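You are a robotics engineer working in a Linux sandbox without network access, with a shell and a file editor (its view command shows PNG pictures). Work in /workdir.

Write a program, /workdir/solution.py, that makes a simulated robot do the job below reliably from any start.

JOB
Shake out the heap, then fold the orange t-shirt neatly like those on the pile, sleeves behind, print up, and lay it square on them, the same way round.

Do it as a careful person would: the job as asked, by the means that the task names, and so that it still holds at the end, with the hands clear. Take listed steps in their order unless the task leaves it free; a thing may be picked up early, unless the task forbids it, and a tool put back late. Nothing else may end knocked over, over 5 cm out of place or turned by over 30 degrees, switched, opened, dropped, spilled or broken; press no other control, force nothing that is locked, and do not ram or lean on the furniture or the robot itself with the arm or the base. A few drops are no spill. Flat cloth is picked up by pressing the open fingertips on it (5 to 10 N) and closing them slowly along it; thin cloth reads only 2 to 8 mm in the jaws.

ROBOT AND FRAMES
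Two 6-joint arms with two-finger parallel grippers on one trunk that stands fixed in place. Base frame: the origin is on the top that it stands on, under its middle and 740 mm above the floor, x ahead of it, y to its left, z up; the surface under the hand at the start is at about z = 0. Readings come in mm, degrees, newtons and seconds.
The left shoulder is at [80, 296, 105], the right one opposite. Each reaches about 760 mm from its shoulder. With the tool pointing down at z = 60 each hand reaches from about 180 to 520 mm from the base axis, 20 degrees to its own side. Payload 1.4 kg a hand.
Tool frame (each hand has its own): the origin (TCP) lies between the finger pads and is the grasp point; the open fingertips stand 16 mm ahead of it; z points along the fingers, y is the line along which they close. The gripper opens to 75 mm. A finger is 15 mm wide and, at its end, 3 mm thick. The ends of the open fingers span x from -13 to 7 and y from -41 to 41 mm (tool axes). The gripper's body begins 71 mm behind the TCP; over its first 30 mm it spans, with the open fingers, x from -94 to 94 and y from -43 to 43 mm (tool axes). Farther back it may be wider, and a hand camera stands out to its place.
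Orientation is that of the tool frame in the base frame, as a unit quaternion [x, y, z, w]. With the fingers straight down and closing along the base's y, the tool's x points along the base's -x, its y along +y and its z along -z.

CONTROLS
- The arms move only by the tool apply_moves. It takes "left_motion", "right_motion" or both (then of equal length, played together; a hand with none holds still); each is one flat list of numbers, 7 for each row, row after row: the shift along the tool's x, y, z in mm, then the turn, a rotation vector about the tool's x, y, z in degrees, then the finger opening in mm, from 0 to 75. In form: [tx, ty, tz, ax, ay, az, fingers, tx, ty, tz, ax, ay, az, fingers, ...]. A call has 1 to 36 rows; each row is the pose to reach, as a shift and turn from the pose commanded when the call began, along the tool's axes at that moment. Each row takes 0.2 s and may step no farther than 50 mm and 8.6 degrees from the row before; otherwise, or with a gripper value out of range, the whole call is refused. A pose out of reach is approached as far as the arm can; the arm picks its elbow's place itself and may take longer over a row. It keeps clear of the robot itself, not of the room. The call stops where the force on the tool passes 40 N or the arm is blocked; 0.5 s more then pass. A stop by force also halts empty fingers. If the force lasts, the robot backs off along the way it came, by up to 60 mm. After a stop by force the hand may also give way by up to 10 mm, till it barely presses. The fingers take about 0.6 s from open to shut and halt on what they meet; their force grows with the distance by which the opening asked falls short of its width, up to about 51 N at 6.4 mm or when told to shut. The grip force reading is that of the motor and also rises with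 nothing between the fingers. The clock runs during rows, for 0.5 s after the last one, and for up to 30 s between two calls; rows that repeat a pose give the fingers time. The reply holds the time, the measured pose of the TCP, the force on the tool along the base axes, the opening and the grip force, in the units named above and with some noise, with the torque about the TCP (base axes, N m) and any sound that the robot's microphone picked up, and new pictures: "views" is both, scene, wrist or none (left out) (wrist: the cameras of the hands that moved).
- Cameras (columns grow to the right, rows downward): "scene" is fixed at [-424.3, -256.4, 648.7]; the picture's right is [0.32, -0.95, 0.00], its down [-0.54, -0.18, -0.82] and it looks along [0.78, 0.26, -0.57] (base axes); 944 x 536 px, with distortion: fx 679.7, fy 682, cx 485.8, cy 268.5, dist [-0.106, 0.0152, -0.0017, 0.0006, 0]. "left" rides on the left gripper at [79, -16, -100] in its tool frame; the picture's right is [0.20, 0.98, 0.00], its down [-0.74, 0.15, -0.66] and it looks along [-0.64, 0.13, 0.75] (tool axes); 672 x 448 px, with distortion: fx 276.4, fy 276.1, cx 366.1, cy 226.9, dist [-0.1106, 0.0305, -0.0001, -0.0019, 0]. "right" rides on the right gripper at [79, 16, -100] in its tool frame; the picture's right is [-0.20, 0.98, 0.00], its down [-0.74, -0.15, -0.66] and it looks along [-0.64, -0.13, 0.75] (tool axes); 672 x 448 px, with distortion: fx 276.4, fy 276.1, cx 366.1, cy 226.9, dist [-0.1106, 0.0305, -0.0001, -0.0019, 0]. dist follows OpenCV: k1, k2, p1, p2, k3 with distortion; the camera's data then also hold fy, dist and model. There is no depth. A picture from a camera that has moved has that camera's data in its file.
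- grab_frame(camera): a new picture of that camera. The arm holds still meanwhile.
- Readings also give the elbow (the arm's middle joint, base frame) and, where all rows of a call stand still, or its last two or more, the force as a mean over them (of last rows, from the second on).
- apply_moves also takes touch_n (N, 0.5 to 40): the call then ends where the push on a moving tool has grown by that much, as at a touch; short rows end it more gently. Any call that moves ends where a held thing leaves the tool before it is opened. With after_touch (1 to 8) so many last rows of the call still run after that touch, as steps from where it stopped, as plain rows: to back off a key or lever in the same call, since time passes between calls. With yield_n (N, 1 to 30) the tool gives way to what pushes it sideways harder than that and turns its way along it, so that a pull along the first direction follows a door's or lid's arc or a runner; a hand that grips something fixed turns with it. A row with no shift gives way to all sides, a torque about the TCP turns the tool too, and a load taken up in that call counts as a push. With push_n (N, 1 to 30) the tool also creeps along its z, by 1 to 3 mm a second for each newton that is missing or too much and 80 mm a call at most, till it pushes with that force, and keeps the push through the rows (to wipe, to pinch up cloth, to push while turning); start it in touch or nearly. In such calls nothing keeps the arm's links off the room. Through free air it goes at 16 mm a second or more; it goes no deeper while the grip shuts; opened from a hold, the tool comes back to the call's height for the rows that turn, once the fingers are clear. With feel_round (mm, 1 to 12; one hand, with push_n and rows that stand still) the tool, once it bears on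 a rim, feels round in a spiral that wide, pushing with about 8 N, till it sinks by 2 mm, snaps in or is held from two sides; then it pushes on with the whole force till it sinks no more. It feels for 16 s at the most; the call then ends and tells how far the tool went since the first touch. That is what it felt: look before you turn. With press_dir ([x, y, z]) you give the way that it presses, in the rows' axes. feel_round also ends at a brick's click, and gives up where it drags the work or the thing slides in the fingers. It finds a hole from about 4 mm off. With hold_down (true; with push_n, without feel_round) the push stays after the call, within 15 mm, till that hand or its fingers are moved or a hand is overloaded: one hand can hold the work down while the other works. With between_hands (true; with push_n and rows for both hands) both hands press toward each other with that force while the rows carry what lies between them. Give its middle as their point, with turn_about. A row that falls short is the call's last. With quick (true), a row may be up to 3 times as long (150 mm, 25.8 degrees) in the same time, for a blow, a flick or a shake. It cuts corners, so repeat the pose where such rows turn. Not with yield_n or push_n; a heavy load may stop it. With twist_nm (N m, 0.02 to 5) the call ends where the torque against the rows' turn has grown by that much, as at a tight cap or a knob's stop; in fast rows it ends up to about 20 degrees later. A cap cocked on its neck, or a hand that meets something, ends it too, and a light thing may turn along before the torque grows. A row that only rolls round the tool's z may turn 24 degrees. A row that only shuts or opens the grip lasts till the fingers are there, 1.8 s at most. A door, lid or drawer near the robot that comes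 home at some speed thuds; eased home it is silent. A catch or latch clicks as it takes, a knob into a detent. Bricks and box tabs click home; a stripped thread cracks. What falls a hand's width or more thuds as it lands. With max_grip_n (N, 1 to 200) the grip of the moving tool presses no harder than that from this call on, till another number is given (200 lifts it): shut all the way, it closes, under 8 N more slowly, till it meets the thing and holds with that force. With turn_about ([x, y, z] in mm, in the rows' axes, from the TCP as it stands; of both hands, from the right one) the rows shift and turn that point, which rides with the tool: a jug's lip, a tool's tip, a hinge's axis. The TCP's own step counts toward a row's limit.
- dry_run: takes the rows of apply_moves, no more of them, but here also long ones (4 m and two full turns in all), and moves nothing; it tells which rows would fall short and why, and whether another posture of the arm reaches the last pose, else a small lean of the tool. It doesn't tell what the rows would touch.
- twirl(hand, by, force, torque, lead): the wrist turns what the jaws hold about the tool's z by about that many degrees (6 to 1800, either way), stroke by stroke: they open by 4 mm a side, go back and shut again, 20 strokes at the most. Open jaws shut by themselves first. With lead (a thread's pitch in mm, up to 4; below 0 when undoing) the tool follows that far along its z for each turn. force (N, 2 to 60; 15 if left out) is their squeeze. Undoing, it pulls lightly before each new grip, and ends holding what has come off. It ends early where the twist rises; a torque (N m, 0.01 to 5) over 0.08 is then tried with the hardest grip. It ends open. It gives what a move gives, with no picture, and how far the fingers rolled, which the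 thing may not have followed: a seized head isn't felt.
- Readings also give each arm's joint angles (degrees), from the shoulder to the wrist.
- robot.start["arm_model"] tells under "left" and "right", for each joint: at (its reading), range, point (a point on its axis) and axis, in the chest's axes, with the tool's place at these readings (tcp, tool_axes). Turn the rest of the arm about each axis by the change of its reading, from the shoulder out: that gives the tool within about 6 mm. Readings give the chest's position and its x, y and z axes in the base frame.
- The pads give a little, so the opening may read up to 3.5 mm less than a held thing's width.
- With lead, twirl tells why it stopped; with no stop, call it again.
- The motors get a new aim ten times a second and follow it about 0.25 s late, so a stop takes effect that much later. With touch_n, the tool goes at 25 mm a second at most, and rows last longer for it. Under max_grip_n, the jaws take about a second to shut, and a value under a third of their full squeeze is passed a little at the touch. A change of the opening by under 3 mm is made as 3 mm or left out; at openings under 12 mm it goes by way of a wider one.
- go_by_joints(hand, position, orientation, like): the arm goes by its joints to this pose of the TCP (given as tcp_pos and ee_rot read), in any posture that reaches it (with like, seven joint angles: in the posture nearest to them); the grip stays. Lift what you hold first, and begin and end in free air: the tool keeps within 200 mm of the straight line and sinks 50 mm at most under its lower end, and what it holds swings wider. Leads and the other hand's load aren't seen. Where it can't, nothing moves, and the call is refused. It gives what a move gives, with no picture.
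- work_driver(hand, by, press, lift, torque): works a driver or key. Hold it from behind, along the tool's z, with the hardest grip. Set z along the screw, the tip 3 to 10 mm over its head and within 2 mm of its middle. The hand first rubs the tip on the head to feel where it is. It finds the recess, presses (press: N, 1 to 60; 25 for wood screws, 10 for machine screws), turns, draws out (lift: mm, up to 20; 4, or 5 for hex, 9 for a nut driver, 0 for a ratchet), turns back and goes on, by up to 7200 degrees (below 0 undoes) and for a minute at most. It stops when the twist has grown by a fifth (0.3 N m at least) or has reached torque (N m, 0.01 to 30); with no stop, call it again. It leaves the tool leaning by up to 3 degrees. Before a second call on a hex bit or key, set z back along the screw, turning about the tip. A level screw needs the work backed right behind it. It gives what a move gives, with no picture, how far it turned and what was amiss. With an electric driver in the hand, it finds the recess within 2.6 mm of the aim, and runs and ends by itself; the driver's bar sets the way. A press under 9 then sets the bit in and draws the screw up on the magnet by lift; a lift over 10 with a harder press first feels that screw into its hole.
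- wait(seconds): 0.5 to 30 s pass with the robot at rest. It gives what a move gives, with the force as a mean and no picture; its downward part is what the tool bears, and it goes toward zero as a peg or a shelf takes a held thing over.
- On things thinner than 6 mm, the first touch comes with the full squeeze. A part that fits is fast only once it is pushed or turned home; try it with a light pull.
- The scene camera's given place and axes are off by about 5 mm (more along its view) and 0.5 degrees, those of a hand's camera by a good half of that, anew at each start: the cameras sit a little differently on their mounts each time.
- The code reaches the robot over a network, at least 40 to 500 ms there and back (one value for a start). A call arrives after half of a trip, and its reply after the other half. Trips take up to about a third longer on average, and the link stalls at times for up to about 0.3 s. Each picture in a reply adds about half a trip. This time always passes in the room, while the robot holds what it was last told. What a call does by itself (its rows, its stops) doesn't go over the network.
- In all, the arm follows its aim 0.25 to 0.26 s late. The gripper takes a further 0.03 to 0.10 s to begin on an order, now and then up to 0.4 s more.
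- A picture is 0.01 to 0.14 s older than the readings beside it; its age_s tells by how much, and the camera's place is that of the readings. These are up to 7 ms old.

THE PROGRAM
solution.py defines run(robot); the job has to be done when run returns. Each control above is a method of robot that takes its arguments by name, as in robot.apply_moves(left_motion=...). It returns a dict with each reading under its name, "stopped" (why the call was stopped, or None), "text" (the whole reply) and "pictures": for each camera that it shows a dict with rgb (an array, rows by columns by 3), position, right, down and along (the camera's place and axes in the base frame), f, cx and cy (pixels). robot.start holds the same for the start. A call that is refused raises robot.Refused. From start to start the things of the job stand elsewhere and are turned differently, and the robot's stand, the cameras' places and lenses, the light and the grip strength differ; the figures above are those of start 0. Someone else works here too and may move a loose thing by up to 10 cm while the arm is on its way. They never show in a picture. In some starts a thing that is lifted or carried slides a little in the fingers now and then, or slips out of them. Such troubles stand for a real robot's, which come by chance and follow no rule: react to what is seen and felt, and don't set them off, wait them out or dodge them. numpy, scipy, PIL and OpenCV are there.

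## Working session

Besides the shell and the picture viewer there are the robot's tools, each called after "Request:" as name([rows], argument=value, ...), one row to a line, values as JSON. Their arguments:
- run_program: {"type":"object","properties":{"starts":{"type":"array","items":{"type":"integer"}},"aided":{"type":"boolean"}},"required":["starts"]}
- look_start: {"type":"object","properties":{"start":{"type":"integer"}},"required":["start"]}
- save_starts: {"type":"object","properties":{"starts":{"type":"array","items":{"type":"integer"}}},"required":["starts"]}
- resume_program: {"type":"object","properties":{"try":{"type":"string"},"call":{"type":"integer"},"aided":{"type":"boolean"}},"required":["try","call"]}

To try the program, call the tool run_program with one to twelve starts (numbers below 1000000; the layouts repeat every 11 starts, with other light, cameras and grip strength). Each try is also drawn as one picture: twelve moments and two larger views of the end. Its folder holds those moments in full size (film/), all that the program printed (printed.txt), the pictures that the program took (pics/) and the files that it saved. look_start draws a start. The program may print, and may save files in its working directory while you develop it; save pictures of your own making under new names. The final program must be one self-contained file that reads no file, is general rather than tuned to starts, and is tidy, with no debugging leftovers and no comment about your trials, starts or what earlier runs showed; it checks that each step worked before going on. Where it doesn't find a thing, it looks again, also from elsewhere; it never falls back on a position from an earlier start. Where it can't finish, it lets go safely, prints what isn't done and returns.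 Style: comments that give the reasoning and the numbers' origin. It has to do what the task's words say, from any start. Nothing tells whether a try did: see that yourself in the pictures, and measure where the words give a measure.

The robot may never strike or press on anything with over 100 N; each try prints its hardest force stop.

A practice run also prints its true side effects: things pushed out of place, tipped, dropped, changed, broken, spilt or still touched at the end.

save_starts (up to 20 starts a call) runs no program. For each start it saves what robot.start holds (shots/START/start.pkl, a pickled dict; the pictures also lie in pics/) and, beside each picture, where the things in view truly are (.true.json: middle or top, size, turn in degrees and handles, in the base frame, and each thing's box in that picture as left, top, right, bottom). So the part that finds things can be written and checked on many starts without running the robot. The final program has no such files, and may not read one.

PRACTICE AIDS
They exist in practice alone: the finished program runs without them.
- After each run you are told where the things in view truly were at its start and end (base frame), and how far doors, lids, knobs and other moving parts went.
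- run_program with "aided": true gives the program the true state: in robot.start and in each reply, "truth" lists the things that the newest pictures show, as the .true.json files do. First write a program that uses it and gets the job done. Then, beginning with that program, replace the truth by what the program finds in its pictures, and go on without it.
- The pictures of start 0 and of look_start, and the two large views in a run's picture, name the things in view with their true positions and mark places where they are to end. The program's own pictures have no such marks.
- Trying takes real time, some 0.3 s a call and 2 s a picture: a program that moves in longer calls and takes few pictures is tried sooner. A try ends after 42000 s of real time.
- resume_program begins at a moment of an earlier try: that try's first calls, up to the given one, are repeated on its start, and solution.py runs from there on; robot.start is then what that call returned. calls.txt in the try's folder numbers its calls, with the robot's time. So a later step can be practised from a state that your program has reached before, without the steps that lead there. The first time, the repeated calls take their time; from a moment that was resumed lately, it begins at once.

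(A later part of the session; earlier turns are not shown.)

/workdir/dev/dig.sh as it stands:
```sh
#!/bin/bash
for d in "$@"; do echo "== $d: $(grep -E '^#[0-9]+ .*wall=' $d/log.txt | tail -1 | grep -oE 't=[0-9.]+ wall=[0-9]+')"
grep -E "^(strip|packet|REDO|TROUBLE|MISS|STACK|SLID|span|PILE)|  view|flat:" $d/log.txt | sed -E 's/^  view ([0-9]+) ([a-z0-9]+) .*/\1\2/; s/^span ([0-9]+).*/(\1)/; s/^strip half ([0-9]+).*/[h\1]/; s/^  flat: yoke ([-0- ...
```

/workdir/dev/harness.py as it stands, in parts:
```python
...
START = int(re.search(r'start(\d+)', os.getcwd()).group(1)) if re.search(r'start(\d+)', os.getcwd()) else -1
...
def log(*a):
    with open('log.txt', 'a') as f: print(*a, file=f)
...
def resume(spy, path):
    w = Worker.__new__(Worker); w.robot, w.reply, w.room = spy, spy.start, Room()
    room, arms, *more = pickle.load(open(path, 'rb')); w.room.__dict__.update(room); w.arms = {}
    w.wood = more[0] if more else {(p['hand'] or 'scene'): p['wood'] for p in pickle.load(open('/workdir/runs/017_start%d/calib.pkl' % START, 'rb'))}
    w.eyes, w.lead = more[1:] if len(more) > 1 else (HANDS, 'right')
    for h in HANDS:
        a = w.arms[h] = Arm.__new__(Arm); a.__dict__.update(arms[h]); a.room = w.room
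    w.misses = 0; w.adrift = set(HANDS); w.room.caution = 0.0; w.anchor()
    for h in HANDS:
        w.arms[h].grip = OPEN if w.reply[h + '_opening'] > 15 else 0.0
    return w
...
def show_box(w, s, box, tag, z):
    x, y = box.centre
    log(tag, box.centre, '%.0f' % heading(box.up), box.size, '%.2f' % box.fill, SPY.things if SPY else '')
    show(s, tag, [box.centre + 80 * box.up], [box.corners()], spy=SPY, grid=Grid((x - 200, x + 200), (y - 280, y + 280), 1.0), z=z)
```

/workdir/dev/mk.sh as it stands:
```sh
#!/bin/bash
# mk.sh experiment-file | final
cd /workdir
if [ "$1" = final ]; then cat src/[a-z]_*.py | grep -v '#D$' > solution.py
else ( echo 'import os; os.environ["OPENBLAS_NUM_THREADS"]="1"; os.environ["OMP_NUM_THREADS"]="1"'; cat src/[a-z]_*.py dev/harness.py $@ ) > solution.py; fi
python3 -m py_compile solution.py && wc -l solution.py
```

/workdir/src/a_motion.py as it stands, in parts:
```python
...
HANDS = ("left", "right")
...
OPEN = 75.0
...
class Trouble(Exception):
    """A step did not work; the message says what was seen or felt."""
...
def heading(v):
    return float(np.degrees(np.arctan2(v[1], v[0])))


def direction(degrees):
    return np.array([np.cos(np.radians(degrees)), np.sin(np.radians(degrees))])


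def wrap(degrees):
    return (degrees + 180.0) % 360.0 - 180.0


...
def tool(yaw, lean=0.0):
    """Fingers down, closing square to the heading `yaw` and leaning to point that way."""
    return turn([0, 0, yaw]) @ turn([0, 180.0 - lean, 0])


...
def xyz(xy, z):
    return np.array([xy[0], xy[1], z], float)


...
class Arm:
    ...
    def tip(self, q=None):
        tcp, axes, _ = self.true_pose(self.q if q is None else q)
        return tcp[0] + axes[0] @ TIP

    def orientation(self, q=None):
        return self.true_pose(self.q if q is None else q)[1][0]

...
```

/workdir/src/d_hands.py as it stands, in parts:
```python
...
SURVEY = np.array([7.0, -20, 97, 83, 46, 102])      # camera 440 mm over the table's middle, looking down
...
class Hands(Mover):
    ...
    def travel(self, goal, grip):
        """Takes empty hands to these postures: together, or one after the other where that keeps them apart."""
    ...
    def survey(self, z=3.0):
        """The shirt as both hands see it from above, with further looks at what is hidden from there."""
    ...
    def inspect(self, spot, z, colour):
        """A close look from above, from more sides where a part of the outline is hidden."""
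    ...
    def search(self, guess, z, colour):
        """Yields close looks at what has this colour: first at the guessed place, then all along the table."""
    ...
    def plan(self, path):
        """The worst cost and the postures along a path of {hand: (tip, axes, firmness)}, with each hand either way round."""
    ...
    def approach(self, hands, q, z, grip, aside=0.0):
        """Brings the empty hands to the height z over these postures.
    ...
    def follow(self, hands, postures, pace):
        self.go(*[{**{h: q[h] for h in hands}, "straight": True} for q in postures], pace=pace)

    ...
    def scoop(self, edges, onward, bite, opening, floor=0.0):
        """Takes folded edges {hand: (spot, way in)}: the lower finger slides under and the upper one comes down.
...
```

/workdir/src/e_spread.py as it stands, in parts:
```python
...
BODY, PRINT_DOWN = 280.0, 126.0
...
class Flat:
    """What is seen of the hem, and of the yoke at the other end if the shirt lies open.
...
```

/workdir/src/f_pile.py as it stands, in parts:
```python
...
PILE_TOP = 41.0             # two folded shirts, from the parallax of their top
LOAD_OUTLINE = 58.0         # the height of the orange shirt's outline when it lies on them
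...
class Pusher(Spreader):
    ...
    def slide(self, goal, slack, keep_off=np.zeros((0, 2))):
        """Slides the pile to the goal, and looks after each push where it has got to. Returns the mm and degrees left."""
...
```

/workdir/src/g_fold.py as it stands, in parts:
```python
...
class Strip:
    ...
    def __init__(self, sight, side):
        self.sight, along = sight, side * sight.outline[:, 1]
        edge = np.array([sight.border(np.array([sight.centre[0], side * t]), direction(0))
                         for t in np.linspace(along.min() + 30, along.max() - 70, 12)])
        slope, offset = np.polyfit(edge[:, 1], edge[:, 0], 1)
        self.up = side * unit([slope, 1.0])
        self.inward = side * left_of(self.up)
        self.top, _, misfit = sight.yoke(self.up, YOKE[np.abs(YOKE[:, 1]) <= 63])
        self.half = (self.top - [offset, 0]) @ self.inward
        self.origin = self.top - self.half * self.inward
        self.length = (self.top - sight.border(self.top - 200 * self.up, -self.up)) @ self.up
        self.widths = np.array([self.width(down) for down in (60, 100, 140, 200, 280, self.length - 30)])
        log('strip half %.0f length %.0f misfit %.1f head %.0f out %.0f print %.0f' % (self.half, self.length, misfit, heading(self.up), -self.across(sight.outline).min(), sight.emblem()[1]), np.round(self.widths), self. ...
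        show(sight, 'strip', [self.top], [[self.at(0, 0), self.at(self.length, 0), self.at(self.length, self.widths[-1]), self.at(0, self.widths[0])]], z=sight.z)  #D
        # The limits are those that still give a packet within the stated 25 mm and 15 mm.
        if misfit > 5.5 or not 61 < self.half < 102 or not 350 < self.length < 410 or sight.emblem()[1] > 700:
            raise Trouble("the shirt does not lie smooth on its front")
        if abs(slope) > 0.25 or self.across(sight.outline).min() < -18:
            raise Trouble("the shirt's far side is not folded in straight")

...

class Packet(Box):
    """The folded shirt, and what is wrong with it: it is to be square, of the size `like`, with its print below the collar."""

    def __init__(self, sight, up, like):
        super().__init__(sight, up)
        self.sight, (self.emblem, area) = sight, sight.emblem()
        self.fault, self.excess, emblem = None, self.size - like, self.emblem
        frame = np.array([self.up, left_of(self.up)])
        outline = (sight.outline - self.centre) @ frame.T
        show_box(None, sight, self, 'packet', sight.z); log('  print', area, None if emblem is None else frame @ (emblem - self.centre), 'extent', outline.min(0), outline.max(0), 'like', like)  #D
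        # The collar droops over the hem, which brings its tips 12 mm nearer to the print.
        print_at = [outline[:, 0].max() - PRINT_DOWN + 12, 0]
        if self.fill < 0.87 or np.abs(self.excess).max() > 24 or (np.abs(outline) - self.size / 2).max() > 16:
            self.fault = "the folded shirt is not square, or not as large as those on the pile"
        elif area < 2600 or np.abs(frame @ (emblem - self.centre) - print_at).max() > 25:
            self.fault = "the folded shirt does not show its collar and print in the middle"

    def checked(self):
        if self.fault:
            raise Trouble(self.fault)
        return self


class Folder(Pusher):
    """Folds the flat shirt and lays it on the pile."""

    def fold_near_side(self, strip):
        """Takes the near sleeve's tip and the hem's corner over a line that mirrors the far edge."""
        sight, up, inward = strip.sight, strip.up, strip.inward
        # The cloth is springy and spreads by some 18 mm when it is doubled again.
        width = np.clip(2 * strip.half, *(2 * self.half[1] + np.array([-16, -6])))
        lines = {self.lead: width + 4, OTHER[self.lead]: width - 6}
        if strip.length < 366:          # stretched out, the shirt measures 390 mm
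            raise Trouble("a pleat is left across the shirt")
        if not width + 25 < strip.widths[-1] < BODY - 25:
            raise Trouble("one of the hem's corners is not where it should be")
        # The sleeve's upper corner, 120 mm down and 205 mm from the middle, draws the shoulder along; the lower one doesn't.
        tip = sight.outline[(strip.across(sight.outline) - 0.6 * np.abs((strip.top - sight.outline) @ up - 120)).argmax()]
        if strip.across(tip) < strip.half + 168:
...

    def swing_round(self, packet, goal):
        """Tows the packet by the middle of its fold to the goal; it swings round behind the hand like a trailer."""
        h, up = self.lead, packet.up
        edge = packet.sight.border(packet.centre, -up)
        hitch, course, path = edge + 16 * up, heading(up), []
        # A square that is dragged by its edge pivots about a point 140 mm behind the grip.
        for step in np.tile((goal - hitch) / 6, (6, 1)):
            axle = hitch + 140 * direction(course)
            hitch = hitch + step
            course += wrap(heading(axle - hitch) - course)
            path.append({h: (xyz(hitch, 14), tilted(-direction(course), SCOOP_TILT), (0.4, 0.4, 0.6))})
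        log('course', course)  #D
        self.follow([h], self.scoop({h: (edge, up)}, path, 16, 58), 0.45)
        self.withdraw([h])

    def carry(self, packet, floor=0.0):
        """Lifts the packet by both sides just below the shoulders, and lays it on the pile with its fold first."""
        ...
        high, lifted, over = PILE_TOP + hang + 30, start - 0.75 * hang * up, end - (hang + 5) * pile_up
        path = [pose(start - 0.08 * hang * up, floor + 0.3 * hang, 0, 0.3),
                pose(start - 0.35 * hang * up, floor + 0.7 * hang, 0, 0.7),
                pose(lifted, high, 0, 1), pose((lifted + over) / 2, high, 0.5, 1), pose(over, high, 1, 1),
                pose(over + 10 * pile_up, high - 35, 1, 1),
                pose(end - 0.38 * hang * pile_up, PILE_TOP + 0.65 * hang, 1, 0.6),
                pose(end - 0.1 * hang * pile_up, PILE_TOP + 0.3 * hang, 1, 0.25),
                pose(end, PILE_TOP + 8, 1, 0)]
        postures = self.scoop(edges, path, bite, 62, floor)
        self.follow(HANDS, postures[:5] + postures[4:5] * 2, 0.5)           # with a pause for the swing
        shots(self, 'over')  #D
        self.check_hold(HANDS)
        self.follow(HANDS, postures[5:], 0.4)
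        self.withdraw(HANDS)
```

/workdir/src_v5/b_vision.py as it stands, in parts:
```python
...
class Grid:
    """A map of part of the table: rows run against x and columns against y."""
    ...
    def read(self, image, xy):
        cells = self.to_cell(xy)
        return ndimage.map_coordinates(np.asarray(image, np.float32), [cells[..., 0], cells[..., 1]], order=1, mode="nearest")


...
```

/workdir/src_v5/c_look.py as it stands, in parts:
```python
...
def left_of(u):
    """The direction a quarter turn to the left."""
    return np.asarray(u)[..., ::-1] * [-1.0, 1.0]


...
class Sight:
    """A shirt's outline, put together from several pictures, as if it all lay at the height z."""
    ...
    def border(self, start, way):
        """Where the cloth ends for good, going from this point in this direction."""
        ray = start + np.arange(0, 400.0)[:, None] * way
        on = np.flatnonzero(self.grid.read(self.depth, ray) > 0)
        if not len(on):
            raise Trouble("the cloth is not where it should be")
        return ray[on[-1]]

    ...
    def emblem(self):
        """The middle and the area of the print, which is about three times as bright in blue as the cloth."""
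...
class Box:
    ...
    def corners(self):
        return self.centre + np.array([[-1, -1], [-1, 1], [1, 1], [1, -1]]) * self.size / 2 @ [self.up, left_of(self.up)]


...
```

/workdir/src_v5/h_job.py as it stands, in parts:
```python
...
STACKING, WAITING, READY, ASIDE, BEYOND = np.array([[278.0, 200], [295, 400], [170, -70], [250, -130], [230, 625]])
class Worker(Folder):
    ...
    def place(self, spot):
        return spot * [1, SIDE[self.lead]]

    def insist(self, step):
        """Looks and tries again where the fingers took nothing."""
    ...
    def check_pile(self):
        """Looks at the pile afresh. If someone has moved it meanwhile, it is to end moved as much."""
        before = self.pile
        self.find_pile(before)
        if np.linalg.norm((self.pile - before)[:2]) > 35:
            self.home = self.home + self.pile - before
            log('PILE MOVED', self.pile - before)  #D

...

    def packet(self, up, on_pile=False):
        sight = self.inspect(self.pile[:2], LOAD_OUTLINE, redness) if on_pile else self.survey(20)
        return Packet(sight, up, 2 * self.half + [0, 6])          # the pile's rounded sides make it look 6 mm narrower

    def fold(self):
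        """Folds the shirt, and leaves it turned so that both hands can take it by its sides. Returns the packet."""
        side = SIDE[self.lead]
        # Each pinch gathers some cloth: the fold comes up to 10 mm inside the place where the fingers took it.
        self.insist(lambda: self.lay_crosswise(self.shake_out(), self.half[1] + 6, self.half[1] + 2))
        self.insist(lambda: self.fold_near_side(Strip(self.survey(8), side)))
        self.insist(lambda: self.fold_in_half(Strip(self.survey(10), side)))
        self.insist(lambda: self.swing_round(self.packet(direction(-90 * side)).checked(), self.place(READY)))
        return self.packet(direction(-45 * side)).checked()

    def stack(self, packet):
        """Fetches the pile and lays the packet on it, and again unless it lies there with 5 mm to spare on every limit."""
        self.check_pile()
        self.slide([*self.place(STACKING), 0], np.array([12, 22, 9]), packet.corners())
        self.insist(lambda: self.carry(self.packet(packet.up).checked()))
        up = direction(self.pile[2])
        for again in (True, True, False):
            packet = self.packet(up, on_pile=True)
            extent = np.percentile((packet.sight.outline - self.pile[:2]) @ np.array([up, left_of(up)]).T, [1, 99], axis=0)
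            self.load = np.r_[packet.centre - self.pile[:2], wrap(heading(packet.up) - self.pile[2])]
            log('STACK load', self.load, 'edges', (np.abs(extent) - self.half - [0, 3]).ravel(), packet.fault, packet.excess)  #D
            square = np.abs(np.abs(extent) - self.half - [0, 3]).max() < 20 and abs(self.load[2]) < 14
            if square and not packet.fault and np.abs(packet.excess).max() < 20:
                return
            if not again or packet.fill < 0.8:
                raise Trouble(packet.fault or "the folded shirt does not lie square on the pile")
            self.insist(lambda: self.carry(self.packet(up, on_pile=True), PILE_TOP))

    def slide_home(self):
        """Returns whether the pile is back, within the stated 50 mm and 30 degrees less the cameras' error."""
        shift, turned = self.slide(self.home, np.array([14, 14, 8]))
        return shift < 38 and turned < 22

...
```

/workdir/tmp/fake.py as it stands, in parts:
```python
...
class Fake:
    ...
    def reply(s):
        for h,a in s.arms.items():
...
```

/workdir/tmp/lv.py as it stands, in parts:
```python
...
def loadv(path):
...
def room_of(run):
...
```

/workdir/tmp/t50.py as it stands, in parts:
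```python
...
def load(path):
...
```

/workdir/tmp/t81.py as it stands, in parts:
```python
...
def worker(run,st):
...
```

```bash
cd /workdir/runs/036_start79; grep -n -E "^#1(3[0-9]|4[0-9]|5[0-9]) |view 1[2-4]|^packet" log.txt | cut -c1-220
```

```text
153:  view 12 half call 130 area 63128 unseen 0
154:#131 apply 20 rows t=302.1 wall=4131  | l [ 182. -149.   99.] F[-0.  2. -1.] o38.5 g0 | r [ 420. -161.  104.] F[ 0. -1.  0.] o38.1 g0
155:#132 apply 6 rows t=304.0 wall=4135  | l [ 228. -152.   76.] F[-2.  4. -1.] o38.5 g0 | r [ 384. -168.   80.] F[-1.  2. -0.] o38.1 g0
156:#133 apply 4 rows t=305.4 wall=4178  | l [ 227. -153.   26.] F[-0.  0.  6.] o38.5 g0 | r [ 392. -165.   30.] F[-1. -1.  4.] o38.1 g0
158:#134 apply 8 rows t=307.8 wall=4311  | l [ 246. -151.   27.] F[-1.  0.  2.] o2.8 g53 | r [ 386. -151.   31.] F[ 2. -0.  2.] o3.1 g14
159:#135 apply 22 rows t=313.1 wall=4692  | l [239. 213.  44.] F[ 1. -1.  2.] o2.8 g52 | r [366. 211.  50.] F[1. 2. 4.] o3.1 g14
160:#137 apply 9 rows t=315.9 wall=4935  | l [236. 250. 108.] F[ 0.  0. -1.] o23.4 g0 | r [362. 243. 109.] F[3. 4. 1.] o24.1 g0
161:#138 apply 21 rows t=321.0 wall=4968  | l [260. 128. 314.] F[ 0. -1. -2.] o74.5 g0 | r [ 260. -128.  315.] F[ 2. -0.  0.] o74.9 g0
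162:#139 wait 0 rows t=322.1 wall=4970 
163:#142 apply 14 rows t=326.3 wall=4981  | l [218. 268. 188.] F[0. 2. 2.] o74.5 g0 | r [ 233. -304.  242.] F[1. 0. 0.] o74.9 g0
164:#143 wait 0 rows t=327.4 wall=4983 
165:packet [296.5 162.9] 78 [172.5 184.4] 0.93 
166:  view 13 packet call 144 area 29520 unseen 0
171:#145 apply 17 rows t=332.8 wall=4996  | l [231. 305. 240.] F[-1.  1. -1.] o58.4 g0 | r [268.  84. 136.] F[-1. -0. -0.] o57.0 g0
172:#146 apply 1 rows t=333.6 wall=4999  | r [269.  84. 112.] F[ 0. -0.  1.] o57.0 g0
173:#147 apply 4 rows t=335.0 wall=5005  | r [268.  85.  48.] F[ 0. -4.  6.] o57.0 g0
175:#148 apply 4 rows t=336.4 wall=5019  | r [273. 102.  48.] F[-1. -1.  0.] o57.0 g0
176:#149 apply 8 rows t=338.9 wall=5061  | r [269.  99.  34.] F[-2. -1.  2.] o3.5 g52
177:#150 apply 11 rows t=341.8 wall=5108  | r [148.  68.  37.] F[1. 2. 0.] o3.5 g52
178:#151 apply 9 rows t=344.2 wall=5147  | r [115.  30. 126.] F[ 1.  0. -1.] o25.9 g0
179:#152 apply 14 rows t=348.2 wall=5153  | l [260. 130. 314.] F[ 1. -0.  0.] o74.5 g0 | r [ 260. -128.  313.] F[-0.  0.  0.] o74.9 g0
180:#153 wait 0 rows t=349.3 wall=5155 
181:packet [214.7 109.7] 44 [172.3 184.7] 0.93 
182:  view 14 packet call 155 area 29556 unseen 0
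184:#156 apply 16 rows t=353.9 wall=5166  | l [232. 305. 242.] F[-0. -1.  0.] o74.5 g0 | r [ 122. -494.  248.] F[ 1. -0.  2.] o74.9 g0
185:#157 wait 0 rows t=355.1 wall=5169 
186:#159 apply 35 rows t=363.0 wall=5184  | l [232. 305. 242.] F[-0. -1.  0.] o74.5 g0 | r [ 124. -497.  229.] F[-0.  1. -1.] o74.9 g0
219:packet [214.4 109.4] 44 [172.6 185.1] 0.93 
241:packet [ 287.2 -194.1] 9 [182.5 187. ] 0.90 
292:packet [ 157.1 -515.1] 8 [181.2 188.2] 0.91 
```

```bash
cd /workdir/runs; ../dev/dig.sh 036_* | cut -c1-1100; ls -la --time-style=full-iso 036_start79/solution.py 036_*/film.png
```

```text
== 036_start72: t=670.5 wall=8264
1pile 2take 3spread (429) 4spread (433) 5hem (245) {-2.3 0 F} 6side128 (245) {-1.2 3532 T} 7side91 (299) [h89] 8strip REDO:one of the hem's corners is not where it should be {-2.1 0 F} 9side128 (322) {-0.9 3828 T} 10side91 (328) [h86] 11strip 12fold1 [h88] 13strip 14half P 15packet P 16packet 17pile 18pile 19pile SLID P 20packet P 21packet STACK load [ 1.8 13.5  3. ] edges [ -4.1 -12.    6.8  10.7] None [-4.  -7.7] 22pile 23pile 24pile 25pile SLID P 26packet 
== 036_start73: t=912.3 wall=12203
1pile 2take 3take 4spread (407) 5spread (430) 6spread (297) {-0.9 0 F} 7spread (307) 8spread (170) 9spread (177) 10take 11spread (395) {-2.3 0 F} 12side128 (226) {-1.2 0 F} 13side128 (329) {-2.0 0 F} 14side128 (324) {-0.6 3940 T} 15side92 (343) [h84] 16strip 17fold1 [h90] 18strip 19half P 20packet P 21packet 22pile 23pile 24pile SLID P 25packet P 26packet STACK load [ 0. -4.  1.] edges [-2.4 21.6  2.7 15. ] the folded shirt is not square, or not as large as those on the pile [-2.1 29.3] P 27packet P 28packet STACK load [-9.6 -0.3  2. ] edges [17.4 19.5  1.9 18.1] the folded shirt is not square, or not as large as those on the pile [11.2 30.6] P 29packet P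 30packet STACK load [-10.1   3.9  -1. ] edges [25.2 11.6  3.7 18.4] the folded shirt is not square, or not as large as those on the pile [17.9 28.9] REDO:the folded shirt is not square, or not as large as those on the pile 31take 32pile 33pile SLID 34take 
== 036_start74: t=806.9 wall=12490
1pile 2take 3take 4spread (430) 5spread (298) 6spread (315) 7spread (215) 8spread (193) 9spread MISSED 10spread (233) 11spread (237) {-0.3 3984 T} 12side128 (305) 13take 14spread (431) 15spread (300) {-1.4 4340 T} 16side128 (340) {-0.3 0 F} 17side128 (305) 18hem (247) {-0.8 0 F} 19side128 (267) 20hem (271) 21spread (203) {-0.7 0 F} 22side128 (239) 
== 036_start75: t=875.8 wall=12724
1pile 2take 3take 4spread (401) 5spread (266) 6spread (314) {-1.1 0 F} 7side128 (287) {-0.3 4264 T} 8side91 (344) [h70] 9strip REDO:one of the hem's corners is not where it should be {-1.9 0 F} 10side128 (340) 11hem (220) {-0.9 0 F} 12side128 (313) 13hem (247) 14hem (242) 15spread (349) {-0.7 2316 T} 16side128 (318) {-1.6 0 F} 17side128 (327) {-1.4 4132 T} 18side91 (322) [h88] 19strip 20fold1 [h88] 21strip 22half P 23packet P 24packet REDO:the folded shirt does not show its collar and print in the middle 25take 26take 27take 28take 29spread (390) 30spread (291) 31spread (356) 
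== 036_start76: t=1128.5 wall=14239
1pile 2take 3spread (369) 4spread (184) 5spread (301) 6spread (221) 7hem (273) 8spread (225) 9spread (303) 10hem (264) {-0.3 0 F} 11side128 (352) 12take 13take 14spread (430) 15spread (270) 16spread (294) 17spread (180) 18spread (434) 19hem (242) {-2.1 0 F} 20side128 (313) {-1.9 3924 T} 21side93 (330) [h81] 22strip 23fold1 [h82] 24strip 25half P 26packet P 27packet 28pile 29pile 30pile SLID P 31packet P 32packet STACK load [5.5 1.2 1. ] edges [-9.7 -0.3  6.2 -1.8] None [-6.6 -5.2] 33pile 34pile 35pile 36pile SLID P 37packet 
== 036_start77: t=950.4 wall=13152
1pile 2take 3take 4spread (374) 5spread MISSED 6spread (247) 7hem (265) 8spread (426) 9hem (268) {-0.5 0 F} 10side128 MISSED {-1.2 0 F} 11side128 (294) {-0.5 3968 T} 12side91 (344) [h89] 13strip 14fold1 [h85] 15strip 16half P 17packet REDO:the folded shirt is not square, or not as large as those on the pile 18take 19spread (402) 20spread (112) 21spread (428) 22spread (414) 23hem (264) {-1.4 0 F} 24side128 (328) {-1.8 4072 T} 25side91 (345) [h83] 26strip 27fold1 [h88] 28strip 29half P 30packet P 31packet 32pile 33pile 34pile SLID P 35packet P 36packet STACK load [ 4.9 -8.6  1. ] edges [-10.7   9.7   5.9  -7.9] None [-10.6   0.7] 37pile 38pile SLID P 39packet 
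== 036_start78: t=966.9 wall=13295
1pile 2take 3pile 4pile 5pile SLID 6take 7take 8spread (425) 9spread (231) 10hem (233) {-0.4 3964 T} 11side91 (341) [h76] 12strip 13fold1 [h74] 14strip 15half REDO:a move was cut short: out of reach 16take 17take 18spread (395) 19spread (355) 20hem (250) {-0.1 3808 T} 21side91 (339) [h74] 22strip 23fold1 [h76] 24strip 25half P 26packet P 27packet 28pile 29pile SLID P 30packet P 31packet STACK load [  0.1 -20.5  -1. ] edges [ -4.7  17.4   4.4 -22.5] None [-8.7 -7.2] P 32packet P 33packet STACK load [ -6.4 -22.   -1. ] edges [  2.9  26.7  -1.8 -21. ] None [-7.9  2.8] P 34packet P 35packet STACK load [ -5.  -30.9  -3. ] edges [ -0.1  39.6  -3.7 -28.8] None [-11.9   5.5] REDO:the folded shirt does not lie square on the pile 36take 37pile 38pile SLID 
== 036_start79: t=586.1 wall=7255
1pile 2take 3take 4spread (408) 5hem (253) {-2.0 0 F} 6side128 (312) 7hem (240) {-1.2 4172 T} 8side93 (328) [h92] 9strip 10fold1 [h95] 11strip 12half P 13packet P 14packet 15pile 16pile 17pile SLID P 18packet P 19packet STACK load [3.8 4.5 3. ] edges [-10.8   1.1  12.1  11.2] None [-9.5  9.5] 20pile 21pile 22pile SLID P 23packet 
== 036_start80: t=748.9 wall=8319
1pile 2take 3take 4spread (405) 5spread (237) 6spread (359) 7hem (252) {-1.1 0 F} 8side128 (318) {-1.8 3808 T} 9side92 (345) [h68] 10strip 11fold1 [h71] 12strip 13half P 14packet P 15packet 16pile 17pile 18pile SLID P 19packet P 20packet STACK load [2.  0.9 4. ] edges [-3.1  2.4  3.4 -1.9] None [-2.3 -7.5] 21pile 22pile 23pile 24pile SLID P 25packet 
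== 036_start81: t=807.0 wall=12777
1pile 2take 3take 4spread (351) 5spread (340) 6take 7spread (429) 8spread (258) {-0.2 0 F} 9side128 (299) 10hem (191) {-0.5 3728 T} 11side92 (332) [h104] 12strip REDO:the shirt does not lie smooth on its front 13hem (250) 14spread (163) 15spread (225) 16spread (231) 17hem (215) 18spread (356) 19spread (266) 20spread (328) 21spread (261) 
== 036_start82: t=852.9 wall=9670
1pile 2take 3spread (396) 4hem (270) {-0.1 0 F} 5side128 (317) {-1.6 3968 T} 6side91 (316) [h87] 7strip REDO:one of the hem's corners is not where it should be 8take 9spread (433) 10spread (275) {-0.8 2856 T} 11side128 (248) 12hem MISSED 13hem (257) {-1.6 0 F} 14side128 (275) {-2.0 3908 T} 15side91 (322) [h79] 16strip 17fold1 [h79] 18strip 19half MISSED [h86] 20strip 21half P 22packet P 23packet 24pile 25pile 26pile SLID P 27packet P 28packet STACK load [-0.1 -3.   2. ] edges [-7.6  1.7 -4.8  0.3] None [-14.5  -5.5] 29pile 30pile 31pile SLID P 32packet 
== 036_start89: t=978.5 wall=12747
1pile 2take 3pile 4pile 5pile SLID 6take 7take 8spread (372) 9spread (194) 10spread (266) 11spread (178) 12spread (369) 13spread (431) 14hem (240) {-0.8 4220 T} 15side92 (322) [h71] 16strip 17fold1 [h69] 18strip 19half P 20packet P 21packet 22pile 23pile SLID P 24packet MISSED P 25packet MISSED P 26packet MISSED REDO:the fingers keep missing the cloth 27take 28pile 29pile SLID 30take MISSED 31take MISSED 32take 33take 34spread (426) 35hem (255) 36hem (258) {-0.5 0 F} 37side128 (308) 
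-rw-r--r-- 1 agent agent 1413496 1970-01-01 00:00:00.000000000 +0000 036_start72/film.png
-rw-r--r-- 1 agent agent 1387030 1970-01-01 00:00:00.000000000 +0000 036_start73/film.png
-rw-r--r-- 1 agent agent 1436754 1970-01-01 00:00:00.000000000 +0000 036_start74/film.png
-rw-r--r-- 1 agent agent 1413666 1970-01-01 00:00:00.000000000 +0000 036_start75/film.png
-rw-r--r-- 1 agent agent 1442305 1970-01-01 00:00:00.000000000 +0000 036_start76/film.png
-rw-r--r-- 1 agent agent 1404328 1970-01-01 00:00:00.000000000 +0000 036_start77/film.png
-rw-r--r-- 1 agent agent 1377161 1970-01-01 00:00:00.000000000 +0000 036_start78/film.png
-rw-r--r-- 1 agent agent 1426451 1970-01-01 00:00:00.000000000 +0000 036_start79/film.png
-rw-r--r-- 1 agent agent  113249 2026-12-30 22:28:19.648089999 +0000 036_start79/solution.py
-rw-r--r-- 1 agent agent 1343094 1970-01-01 00:00:00.000000000 +0000 036_start80/film.png
-rw-r--r-- 1 agent agent 1502974 1970-01-01 00:00:00.000000000 +0000 036_start81/film.png
-rw-r--r-- 1 agent agent 1420550 1970-01-01 00:00:00.000000000 +0000 036_start82/film.png
-rw-r--r-- 1 agent agent 1441429 1970-01-01 00:00:00.000000000 +0000 036_start89/film.png
```

```bash
cd /workdir; python3 - <<'E'
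import re
p='src/g_fold.py'; s=open(p).read()
old=s[s.index('class Packet(Box):'):s.index('    def checked(self):')]
new='''class Packet(Box):
    """The folded shirt, and what is wrong with it: it is to be square, of the size `like`, with its print below the collar."""

    def __init__(self, sight, up, like):
        super().__init__(sight, up)
        self.sight, (self.emblem, self.print_area) = sight, sight.emblem()
        self.fault, self.hooded, self.excess = None, False, self.size - like
        frame = np.array([self.up, left_of(self.up)])
        outline = (sight.outline - self.centre) @ frame.T
        show_box(None, sight, self, 'packet', sight.z); log('  print', self.print_area, None if self.emblem is None else frame @ (self.emblem - self.centre), 'extent', outline.min(0), outline.max(0), 'like', like)  #D
        if self.fill < 0.87 or np.abs(self.excess).max() > 24 or (np.abs(outline) - self.size / 2).max() > 16:
            self.fault = "the folded shirt is not square, or not as large as those on the pile"
        # The collar droops over the hem, which brings its tips 12 mm nearer to the print.
        print_at = [outline[:, 0].max() - PRINT_DOWN + 12, 0]
        if self.print_area < 2000 or np.abs(frame @ (self.emblem - self.centre) - print_at).max() > 25:
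            self.fault = self.fault or "the folded shirt does not show its print in the middle"
        if self.print_area >= 2000 and self.fill > 0.85:
            # Either half of a flat collar ends 90 to 110 mm from the print's middle; one that has flopped back, 85 at most.
            neck = min(np.mean([(sight.border(self.centre + side * across * frame[1], self.up) - self.emblem) @ self.up
                                for across in range(0, 60, 6)]) for side in (1, -1))
            log('  neck %.0f' % neck)  #D
            self.hooded = neck < 88
            if neck < 86:
                self.fault = "the collar has flopped back"

'''
s=s.replace(old,new)
s=s.replace("np.array([-16, -6])","np.array([-16, -10])")
s=s.replace('''    def swing_round(self, packet, goal):''','''    def brush(self, packet, floor):
        """Strokes a collar that has flopped back out flat: the open fingertips skim the packet's top from the print onward."""
        stroke = [(xyz(packet.emblem + ahead * packet.up, floor + z), tool(heading(packet.up)), (1.0, 0.2, 0.6))
                  for ahead, z in ((0, 27), (60, 26), (115, 21), (125, 90))]
        cost, postures, h = min(((*self.plan([{h: step} for step in stroke]), h) for h in HANDS), key=lambda f: f[0])
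        log('BRUSH', h, cost)  #D
        if cost < 900:
            self.approach([h], postures[0], floor + 80, OPEN)
            self.follow([h], postures, 0.4)

    def swing_round(self, packet, goal):''')
s=s.replace('''        postures = self.scoop(edges, path, bite, 62, floor)
''','''        postures = self.scoop(edges, path, bite, 62, floor)
        # The hand that holds more has bitten deeper, and the packet hangs to its side: 3.3 mm for each one in the jaws.
        aside = np.clip(3.3 * (self.reply["right_opening"] - self.reply["left_opening"]), -15, 15) * xyz(left_of(pile_up), 0)
        postures[4:] = [self.postures({h: (self.arms[h].tip(q[h]) + aside, self.arms[h].orientation(q[h])) for h in HANDS}, q)
                        for q in postures[4:]]
        log('aside', aside)  #D
''')
open(p,'w').write(s)
p='src/h_job.py'; s=open(p).read()
old=s[s.index('    def packet(self, up, on_pile=False):'):s.index('    def fold(self):')]
new='''    def packet(self, up, on_pile=False):
        """Looks at the folded shirt, and strokes its collar flat if need be."""
        for strokes_left in (2, 1, 0):
            sight = self.inspect(self.pile[:2], LOAD_OUTLINE, redness) if on_pile else self.survey(20)
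            packet = Packet(sight, up, 2 * self.half + [0, 6])          # the pile's rounded sides make it look 6 mm narrower
            if not (packet.hooded and strokes_left):
                return packet
            self.brush(packet, PILE_TOP * on_pile)

'''
s=s.replace(old,new)
old=s[s.index('    def stack(self, packet):'):s.index('    def slide_home(self):')]
new='''    def stack(self, packet):
        """Fetches the pile and lays the packet on it, and once more unless it lies there with 2 mm to spare on every limit."""
        self.check_pile()
        self.slide([*self.place(STACKING), 0], np.array([12, 22, 9]), packet.corners())
        self.insist(lambda: self.carry(self.packet(packet.up).checked()))
        up = direction(self.pile[2])
        for again in (True, False):
            packet = self.packet(up, on_pile=True)
            extent = np.percentile((packet.sight.outline - self.pile[:2]) @ np.array([up, left_of(up)]).T, [1, 99], axis=0)
            self.load = np.r_[packet.centre - self.pile[:2], wrap(heading(packet.up) - self.pile[2])]
            log('STACK load', self.load, 'edges', (np.abs(extent) - self.half - [0, 3]).ravel(), packet.fault, packet.excess)  #D
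            square = np.abs(np.abs(extent) - self.half - [0, 3]).max() < 23 and abs(self.load[2]) < 14
            smooth = packet.print_area > 2600           # a pleat would hide more of the print
            if square and smooth and not packet.fault and np.abs(packet.excess).max() < 23:
                return
            if not again or packet.fill < 0.8:
                raise Trouble(packet.fault or "the folded shirt does not lie smooth and square on the pile")
            self.insist(lambda: self.carry(self.packet(up, on_pile=True), PILE_TOP))

'''
s=s.replace(old,new)
open(p,'w').write(s)
p='dev/harness.py'; s=open(p).read()
s=s.replace("w.misses = 0; w.adrift","w.misses = 0; w.crosswise = False; w.adrift")
open(p,'w').write(s)
E
sed -i 's/^PATIENCE = 1800.0 .*/PATIENCE = 2400.0           # seconds after which the shirt is not taken up again: some ninety handlings/' src/e_spread.py
cat > dev/e27.py <<'E'
LIMIT, HARD = 25000, 30000
def experiment(spy):
    w = resume(spy, '/workdir/runs/036_start%d/state.pkl' % START)
    w.half = np.array([97.9, 87.5]); w.pile = np.array([157., -515, 0]); side = -1
    w.packet(direction(-90 * side))
E
./dev/mk.sh dev/e27.py; cat tmp/t92.py; cat tmp/t105.py; cat tmp/t106.py; cat tmp/t80.py
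```

```text
2061 solution.py
from t81 import *
def mirror(pics):
    M=np.diag([1.,-1,1])
    for p in pics:
        p.rgb=np.ascontiguousarray(p.rgb[:,::-1]); p.free=np.ascontiguousarray(p.free[:,::-1]); p.place=M@p.place; p.axes=M@p.axes*[-1,1,1]
        p.matrix=p.matrix.copy(); p.matrix[0,2]=p.rgb.shape[1]-1-p.matrix[0,2]; p.dist=p.dist*[1,1,1,-1,1]
    return pics
for run in sys.argv[2:]:
    mir=sys.argv[1]=='m'
    w,f=worker('035_start67' if mir else run,0); side=SIDE[w.lead]
    ns['log']=lambda *a: None if re.match(r'#|level|span|  notch|strip|  print|travel',str(a[0])) else print('   ',*a,flush=True)
    def sight(tag,k,z):
        x=sorted(glob.glob('/workdir/runs/%s/v*_%s.jpg'%(run,tag)))[k]; pics=loadv(re.sub(r'_[a-z0-9]+\.jpg','.pkl',x))
        w.travel(dict.fromkeys(HANDS,SURVEY),OPEN); print(run,tag,k)
        return Sight(mirror(pics) if mir else pics,w.room,z)
    w.half=np.array([97.,86]); w.pile=np.array([275,200*side,0.]); like=2*w.half+[0,6]
    w.holds=lambda *a: True
    w.lay_crosswise(Flat(sight('side9?',-1,3)),92,88)
    w.fold_near_side(Strip(sight('fold1',-1,8),side))
    w.fold_in_half(Strip(sight('half',-1,10),side))
    w.swing_round(Packet(sight('packet',0,20),direction(-90*side),like).checked(),w.place(READY))
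    w.carry(Packet(sight('packet',2,20),direction(-45*side),like).checked())
from lv import *
ns['show_box']=lambda *a,**k: None; ns['log']=lambda *a: None
tiles=[]
for run in sorted(glob.glob('/workdir/runs/03[56]_*')):
    fs=sorted(glob.glob(run+'/v*.jpg')); room=room_of(run); side=1 if room.left>-room.right else -1
    for i,f in enumerate(fs[1:],1):
        if 'side128' in fs[i-1] or ('strip' in fs[i-1] and 'side' in fs[i-2] and 'fold1' not in f):
            s=Sight(loadv(f[:f.rindex('_')]+'.pkl'),room); fl=Flat(s)
            up=direction(90*side); offs=[s.yoke(up,YOKE[sg*YOKE[:,1]<=70]) for sg in (1,-1)]+[s.yoke(up,YOKE[np.abs(YOKE[:,1])<=63])]
            e,a=s.emblem()
            print(run[-11:],f[f.rindex('/')+1:-4].ljust(12),'open' if fl.open else '----','area %.0f hem %.1f w%.0f %4.0f'%(s.area/1000,fl.hem_misfit,fl.hem_width,heading(fl.down) if fl.down is not None else 0),'yoke',np.round([o[2] for o in offs],1),'len %.0f'%np.ptp(s.outline[:,1]),'print',a)
            if not fl.open or 'side' not in f:
                im=cv2.imread(f)
                for o,c in zip(offs,((255,0,0),(0,0,255),(255,255,0))):
                    cv2.polylines(im,[np.int32(Grid((0,470),(-330,330),1.0).to_cell(o[0]+YOKE@[o[1],left_of(o[1])])[:,::-1])],False,c,1)
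                cv2.putText(im,run[-11:]+f[f.rindex('/'):-4],(4,24),0,.8,(0,255,255),2); tiles.append(cv2.resize(im[:420,60:620],(392,294),interpolation=cv2.INTER_AREA))
while len(tiles)%5: tiles.append(tiles[0]*0)
cv2.imwrite('m.jpg',np.vstack([np.hstack(tiles[i:i+5]) for i in range(0,len(tiles),5)]))
from lv import *
ns['show_box']=lambda *a,**k: None; ns['log']=lambda *a: None
tiles=[]
for run in sorted(glob.glob('/workdir/runs/03[56]_*')):
    L=open(run+'/log.txt').read(); room=room_of(run); side=1 if room.left>-room.right else -1
    for m in re.finditer(r'view (\d+) side(9\d)(.*?)span (\d+).*?strip half (\d+) length (\d+)[^\[]*(\[.*?\])',L,re.S):
        if 'view' in m.group(3): continue
        s=Sight(loadv(run+'/v%02d.pkl'%int(m.group(1))),room); fl=Flat(s)
        if not fl.open: print(run,'not open'); continue
        a=int(m.group(2))+.5; g=fl.at_shoulder(side*a); t,u,mis=s.yoke(fl.up,YOKE[np.abs(YOKE[:,1])<=63]); e,ar=s.emblem()
        ax=unit(t-e) if ar>2900 else u
        print(run[-11:],m.group(1),'ask',a,'dist %.0f'%np.linalg.norm(g+20*fl.up-fl.top),'across by narrow %.0f'%abs((g-t)@left_of(u)),'by print %.0f'%abs((g-t)@left_of(ax)),'down %.0f'%((t-g)@ax),'tilt %.0f'%wrap(heading(fl.up)-heading(ax)),'up %.0f'%heading(fl.up),'hem %.1f w%.0f'%(fl.hem_misfit,fl.hem_width),'span',m.group(4),'-> half',m.group(5),m.group(7))
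from t81 import *
class Stop(Exception): pass
for run in sys.argv[1:]:
    w,f=worker(run,0); ns['log']=lambda *a: None if re.match(r'#|level|span|  notch|cost',str(a[0])) else print('   ',*a,flush=True)
    ns['show']=lambda s,tag,marks=(),*a,**k: print('     ->',tag,np.round(marks).tolist())
    files=sorted(glob.glob('/workdir/runs/%s/v*_*.jpg'%run))
    files=[x for x in files if re.search('take|spread|hem|side',x)]
    it=iter(files)
    def nxt():
        try: x=next(it)
        except StopIteration: raise Stop
        print(x[-22:]); w.travel(dict.fromkeys(HANDS,SURVEY),OPEN)
        try: return Sight(loadv(re.sub(r'_[a-z0-9]+\.jpg','.pkl',x)),w.room)
        except Trouble: return nxt()
    w.find_shirt=nxt; f.t=0; w.reply['time']=0
    while True:
        try: print('RETURN', w.shake_out())
        except Stop: break
```

```bash
cd /workdir/tmp; cat > t107.py <<'E'
from t81 import *
for run,v,hd,onp in (('036_start79',13,90,0),('036_start79',14,45,0),('036_start79',19,0,1),('036_start79',23,0,1),('036_start77',17,90,0)):
    w,f=worker(run,0); w.travel(dict.fromkeys(HANDS,SURVEY),OPEN)
    ps=loadv('/workdir/runs/%s/v%02d.pkl'%(run,v))
    c={19:(287,-194),23:(157,-515)}.get(v)
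    s=Sight(ps,w.room,58,Grid((c[0]-260,c[0]+260),(c[1]-260,c[1]+260),2.0)) if onp else Sight(ps,w.room,20)
    p=Packet(s,direction(hd),np.array([196,181.])); print(run,v,p.fault,p.hooded)
    w.brush(p,PILE_TOP*onp); print({h:w.arms[h].tip().round() for h in HANDS})
E
python3 t107.py; python3 t92.py n 036_start80 | tail -12
```

```text
  crowd left row 0 of 15 6 idx 9 [299. 236. 109.]
      print 3300.0 [ 2.5 -0.4] extent [-88.  -92.9] [95.6 93.3] like [196. 181.]
      neck 74
036_start79 13 the collar has flopped back True
      plan [0, 0, 0, 0]
      plan [0, 0, 0, 0]
      plan [6, 24, 50, 107]
    BRUSH left 6.084904716182874e-10
{'left': array([323., 287.,  90.]), 'right': array([ 239., -308.,  221.])}
  crowd left row 0 of 15 6 idx 9 [299. 236. 109.]
      print 3820.0 [-7.6  0.1] extent [-85.5 -92.6] [92.9 93.5] like [196. 181.]
      neck 83
036_start79 14 the collar has flopped back True
      plan [0, 0, 0, 0]
      plan [0, 0, 0, 0]
      plan [0, 0, 9, 74]
    BRUSH left 7.179407731005697e-10
{'left': array([299., 191.,  90.]), 'right': array([ 239., -308.,  221.])}
  crowd left row 0 of 15 6 idx 9 [299. 236. 109.]
      print 3692.0 [-5.6 -1.5] extent [-94.6 -94.8] [103.4  93.5] like [196. 181.]
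      neck 83
036_start79 19 the collar has flopped back True
      plan [174, 142, 119, 250]
      plan [204, 135, 74, 322]
      plan [0, 8, 38, 52]
    BRUSH right 52.07609827811162
{'left': array([242., 308., 225.]), 'right': array([ 405., -177.,  131.])}
  crowd left row 0 of 15 6 idx 9 [299. 236. 109.]
      print 3760.0 [-7.5 -3.6] extent [-92.3 -95.5] [103.5  95.8] like [196. 181.]
      neck 84
036_start79 23 the collar has flopped back True
      plan [30201, 17333, 18881, 22069]
      plan [31020, 17745, 18695, 21284]
      plan [0, 0, 0, 0]
      plan [0, 0, 0, 1]
    BRUSH right 2.4041743268244222e-09
{'left': array([242., 308., 225.]), 'right': array([ 273., -500.,  131.])}
  crowd right row 0 of 15 11 idx 9 [ 298. -237.  113.]
      print 4332.0 [ 3.  -3.3] extent [-85.3 -87.2] [90.8 87.8] like [196. 181.]
      neck 71
036_start77 17 the collar has flopped back True
      plan [0, 0, 0, 0]
      plan [0, 0, 0, 0]
      plan [6, 25, 52, 76]
    BRUSH left 6.052981490429888e-10
{'left': array([323., 275.,  90.]), 'right': array([ 241., -307.,  232.])}
  crowd right row 0 of 4 9 idx 9 [299.  64.  54.]
  crowd right row 1 of 4 8 idx 9 [298.  64.  28.]
  crowd right row 2 of 4 9 idx 9 [298.  64.  20.]
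  crowd right row 3 of 4 9 idx 9 [298.  64.  13.]
  crowd right row 0 of 5 7 idx 9 [297.  66.  13.]
    aside [-0.  0.  0.]
  crowd right row 2 of 36 7 idx 9 [287.  66.  26.]
  crowd right row 3 of 36 9 idx 9 [285.  65.  36.]
  crowd right row 19 of 20 7 idx 9 [ 307. -257.   51.]
  crowd right row 0 of 9 7 idx 9 [ 307. -257.   53.]
  crowd right row 1 of 9 7 idx 9 [ 307. -257.   56.]
  crowd right row 2 of 9 7 idx 9 [ 307. -257.   58.]
```

```bash
cd /workdir/tmp; cat > t108.py <<'E'
from lv import *
ns['show_box']=lambda *a,**k: None; ns['log']=lambda *a: None
for run in sorted(glob.glob('/workdir/runs/03[56]_*')):
    fs=sorted(glob.glob(run+'/v*.jpg')); room=room_of(run); side=1 if room.left>-room.right else -1
    for i,f in enumerate(fs[1:],1):
        cross='side' in fs[i-1] and 'strip' not in f or ('strip' in fs[i-1] and 'side' in fs[i-2] and 'fold1' not in f)
        if cross or 'side9' in f:
            s=Sight(loadv(f[:f.rindex('_')]+'.pkl'),room); fl=Flat(s,direction(90*side) if cross else None)
            print(run[-11:],f[f.rindex('/')+1:-4].ljust(12),'cross' if cross else '     ','open' if fl.open else '----','up' if fl.face_up else '  ','TIDY' if fl.tidy else '    ','area %.0f hem %.1f'%(s.area/1000,fl.hem_misfit), 'head %.0f'%heading(fl.up) if fl.open else '')
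E
timeout 550 python3 t108.py
```

```text
035_start60 v07_side96         open up TIDY area 81 hem 3.5 head -169
035_start61 v08_side96   cross open up      area 91 hem 7.2 head -102
035_start62 v12_spread   cross open         area 77 hem 6.3 head -99
035_start63 v13_side95   cross open up TIDY area 106 hem 2.1 head -100
035_start64 v07_side95   cross open up TIDY area 100 hem 1.9 head -86
035_start65 v17_side96         open up TIDY area 85 hem 2.8 head -178
035_start65 v19_side128  cross open         area 92 hem 2.5 head -94
035_start66 v08_side96   cross open up TIDY area 102 hem 2.2 head -89
035_start68 v06_side95   cross open up TIDY area 103 hem 2.0 head -89
035_start69 v11_side96   cross open up      area 91 hem 3.2 head -106
035_start69 v23_side96         open up TIDY area 91 hem 3.0 head -176
035_start70 v08_side128  cross open         area 91 hem 2.8 head 178
035_start70 v09_side128  cross open         area 91 hem 3.0 head 178
035_start70 v10_side96   cross open up TIDY area 101 hem 3.3 head -96
035_start70 v12_side128  cross open         area 92 hem 2.6 head -89
035_start70 v13_hem      cross open up      area 80 hem 3.2 head -103
035_start71 v07_side96         open up TIDY area 83 hem 2.5 head -176
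036_start72 v07_side91   cross open up      area 82 hem 5.8 head -93
036_start72 v09_side128  cross open         area 75 hem 4.8 head -97
036_start72 v10_side91   cross open up TIDY area 97 hem 3.2 head -101
036_start73 v13_side128  cross open         area 75 hem 4.1 head -89
036_start73 v14_side128  cross open         area 96 hem 2.1 head -92
036_start73 v15_side92   cross open up TIDY area 97 hem 2.0 head -88
036_start74 v13_take     cross open         area 91 hem 2.8 head -101
036_start74 v17_side128  cross open         area 87 hem 5.6 head -111
036_start74 v18_hem      cross ----         area 76 hem 2.5 
036_start74 v20_hem      cross ----         area 73 hem 4.3 
036_start75 v08_side91   cross open up      area 109 hem 4.9 head -99
036_start75 v10_side128  cross open         area 93 hem 2.0 head -88
036_start75 v11_hem      cross open up TIDY area 83 hem 3.7 head -82
036_start75 v13_hem      cross ----         area 88 hem 3.3 
036_start75 v17_side128  cross open         area 105 hem 2.0 head -90
036_start75 v18_side91   cross open up TIDY area 94 hem 2.7 head -99
036_start76 v12_take     cross ----         area 76 hem 3.0 
036_start76 v21_side93   cross open up TIDY area 97 hem 2.9 head -89
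036_start77 v11_side128  cross open         area 90 hem 2.3 head 173
036_start77 v12_side91   cross open up TIDY area 101 hem 2.5 head -88
036_start77 v25_side91   cross open up TIDY area 104 hem 2.5 head -83
036_start78 v11_side91         open up TIDY area 78 hem 3.0 head -160
036_start78 v21_side91         open up TIDY area 88 hem 2.1 head -171
036_start79 v07_hem      cross open up TIDY area 108 hem 1.8 head -92
036_start79 v08_side93         open up TIDY area 93 hem 2.5 head -177
036_start80 v09_side92   cross open up TIDY area 101 hem 2.6 head -92
036_start81 v10_hem      cross ----         area 74 hem 3.2 
036_start81 v11_side92         open up TIDY area 77 hem 3.9 head 180
036_start81 v13_hem      cross open         area 84 hem 2.4 head -99
036_start82 v06_side91   cross open up TIDY area 87 hem 3.9 head -100
036_start82 v08_take     cross open         area 77 hem 5.4 head -103
036_start82 v12_hem      cross open         area 94 hem 2.5 head -93
036_start82 v15_side91   cross open up TIDY area 99 hem 2.6 head -87
036_start89 v15_side92         open up TIDY area 83 hem 2.5 head -178
```

```bash
cd /workdir; grep -E "^pile|SLID" runs/036_start79/log.txt | head -3; cat > dev/e27.py <<'E'
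LIMIT, HARD = 25000, 30000
def experiment(spy):
    w = resume(spy, '/workdir/runs/036_start%d/state.pkl' % START)
    w.half = np.array([97.9, 87.5]); side = -1
    m = re.search(r'goal \[ *(\S+) +(\S+) +(\S+) *\]', [l for l in open('/workdir/runs/036_start%d/log.txt' % START) if l.startswith('SLID')][-1])
    w.pile = w.home = np.array([float(v) for v in m.groups()])
    w.insist(lambda: w.swing_round(w.packet(direction(-90 * side)).checked(), w.place(READY)))
    w.stack(w.packet(direction(-45 * side)).checked())
E
grep SLID runs/036_start79/log.txt; ./dev/mk.sh dev/e27.py
```

```text
pile [ 130.  -523.7] 13 [183.8 169. ] 0.95 
pile [ 130.  -522.6] 14 [183.2 168.8] 0.95 
pile [ 315.5 -479.5] 14 [184.2 167.4] 0.95 
SLID [ 283.4 -198.6    5.7] goal [ 278. -200.    0.]
SLID [ 151.7 -519.3    6.3] goal [ 136.8 -522.1   13. ]
2064 solution.py
```

Request:
resume_program(try="036_start79", call=144)

```text
start 79: the program ran to its end; ended at 504 s after 78 calls; force stops 0; side effects: rag pile was pushed out of place; picture: runs/037_start79/film.png
truly, at the start (base frame, mm): small orange t-shirt middle [171.0, -87.0, 22.0], its own corners (two of the hem, then the upper outer ends) [[167.0, 1.0, 2.0], [95.0, -57.0, 10.0], [78.0, -138.0, 15.0], [275.0, -70.0, 1.0]], the middle of its top edge [109.0, -178.0, 7.0], 24% lying open; folded blue t-shirt middle [134.0, -521.0, 30.0], turned -76.0 degrees; folded grey t-shirt middle [141.0, -522.0, 10.0], turned -79.0 degrees
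truly, at the end (base frame, mm): small orange t-shirt middle [261.0, -201.0, 53.0], its own corners (two of the hem, then the upper outer ends) [[329.0, -158.0, 51.0], [318.0, -232.0, 50.0], [284.0, -161.0, 56.0], [282.0, -202.0, 45.0]], the middle of its top edge [358.0, -176.0, 42.0], 29% lying open; folded blue t-shirt middle [270.0, -208.0, 30.0], turned -83.0 degrees; folded grey t-shirt middle [271.0, -208.0, 10.0], turned -84.0 degrees
```

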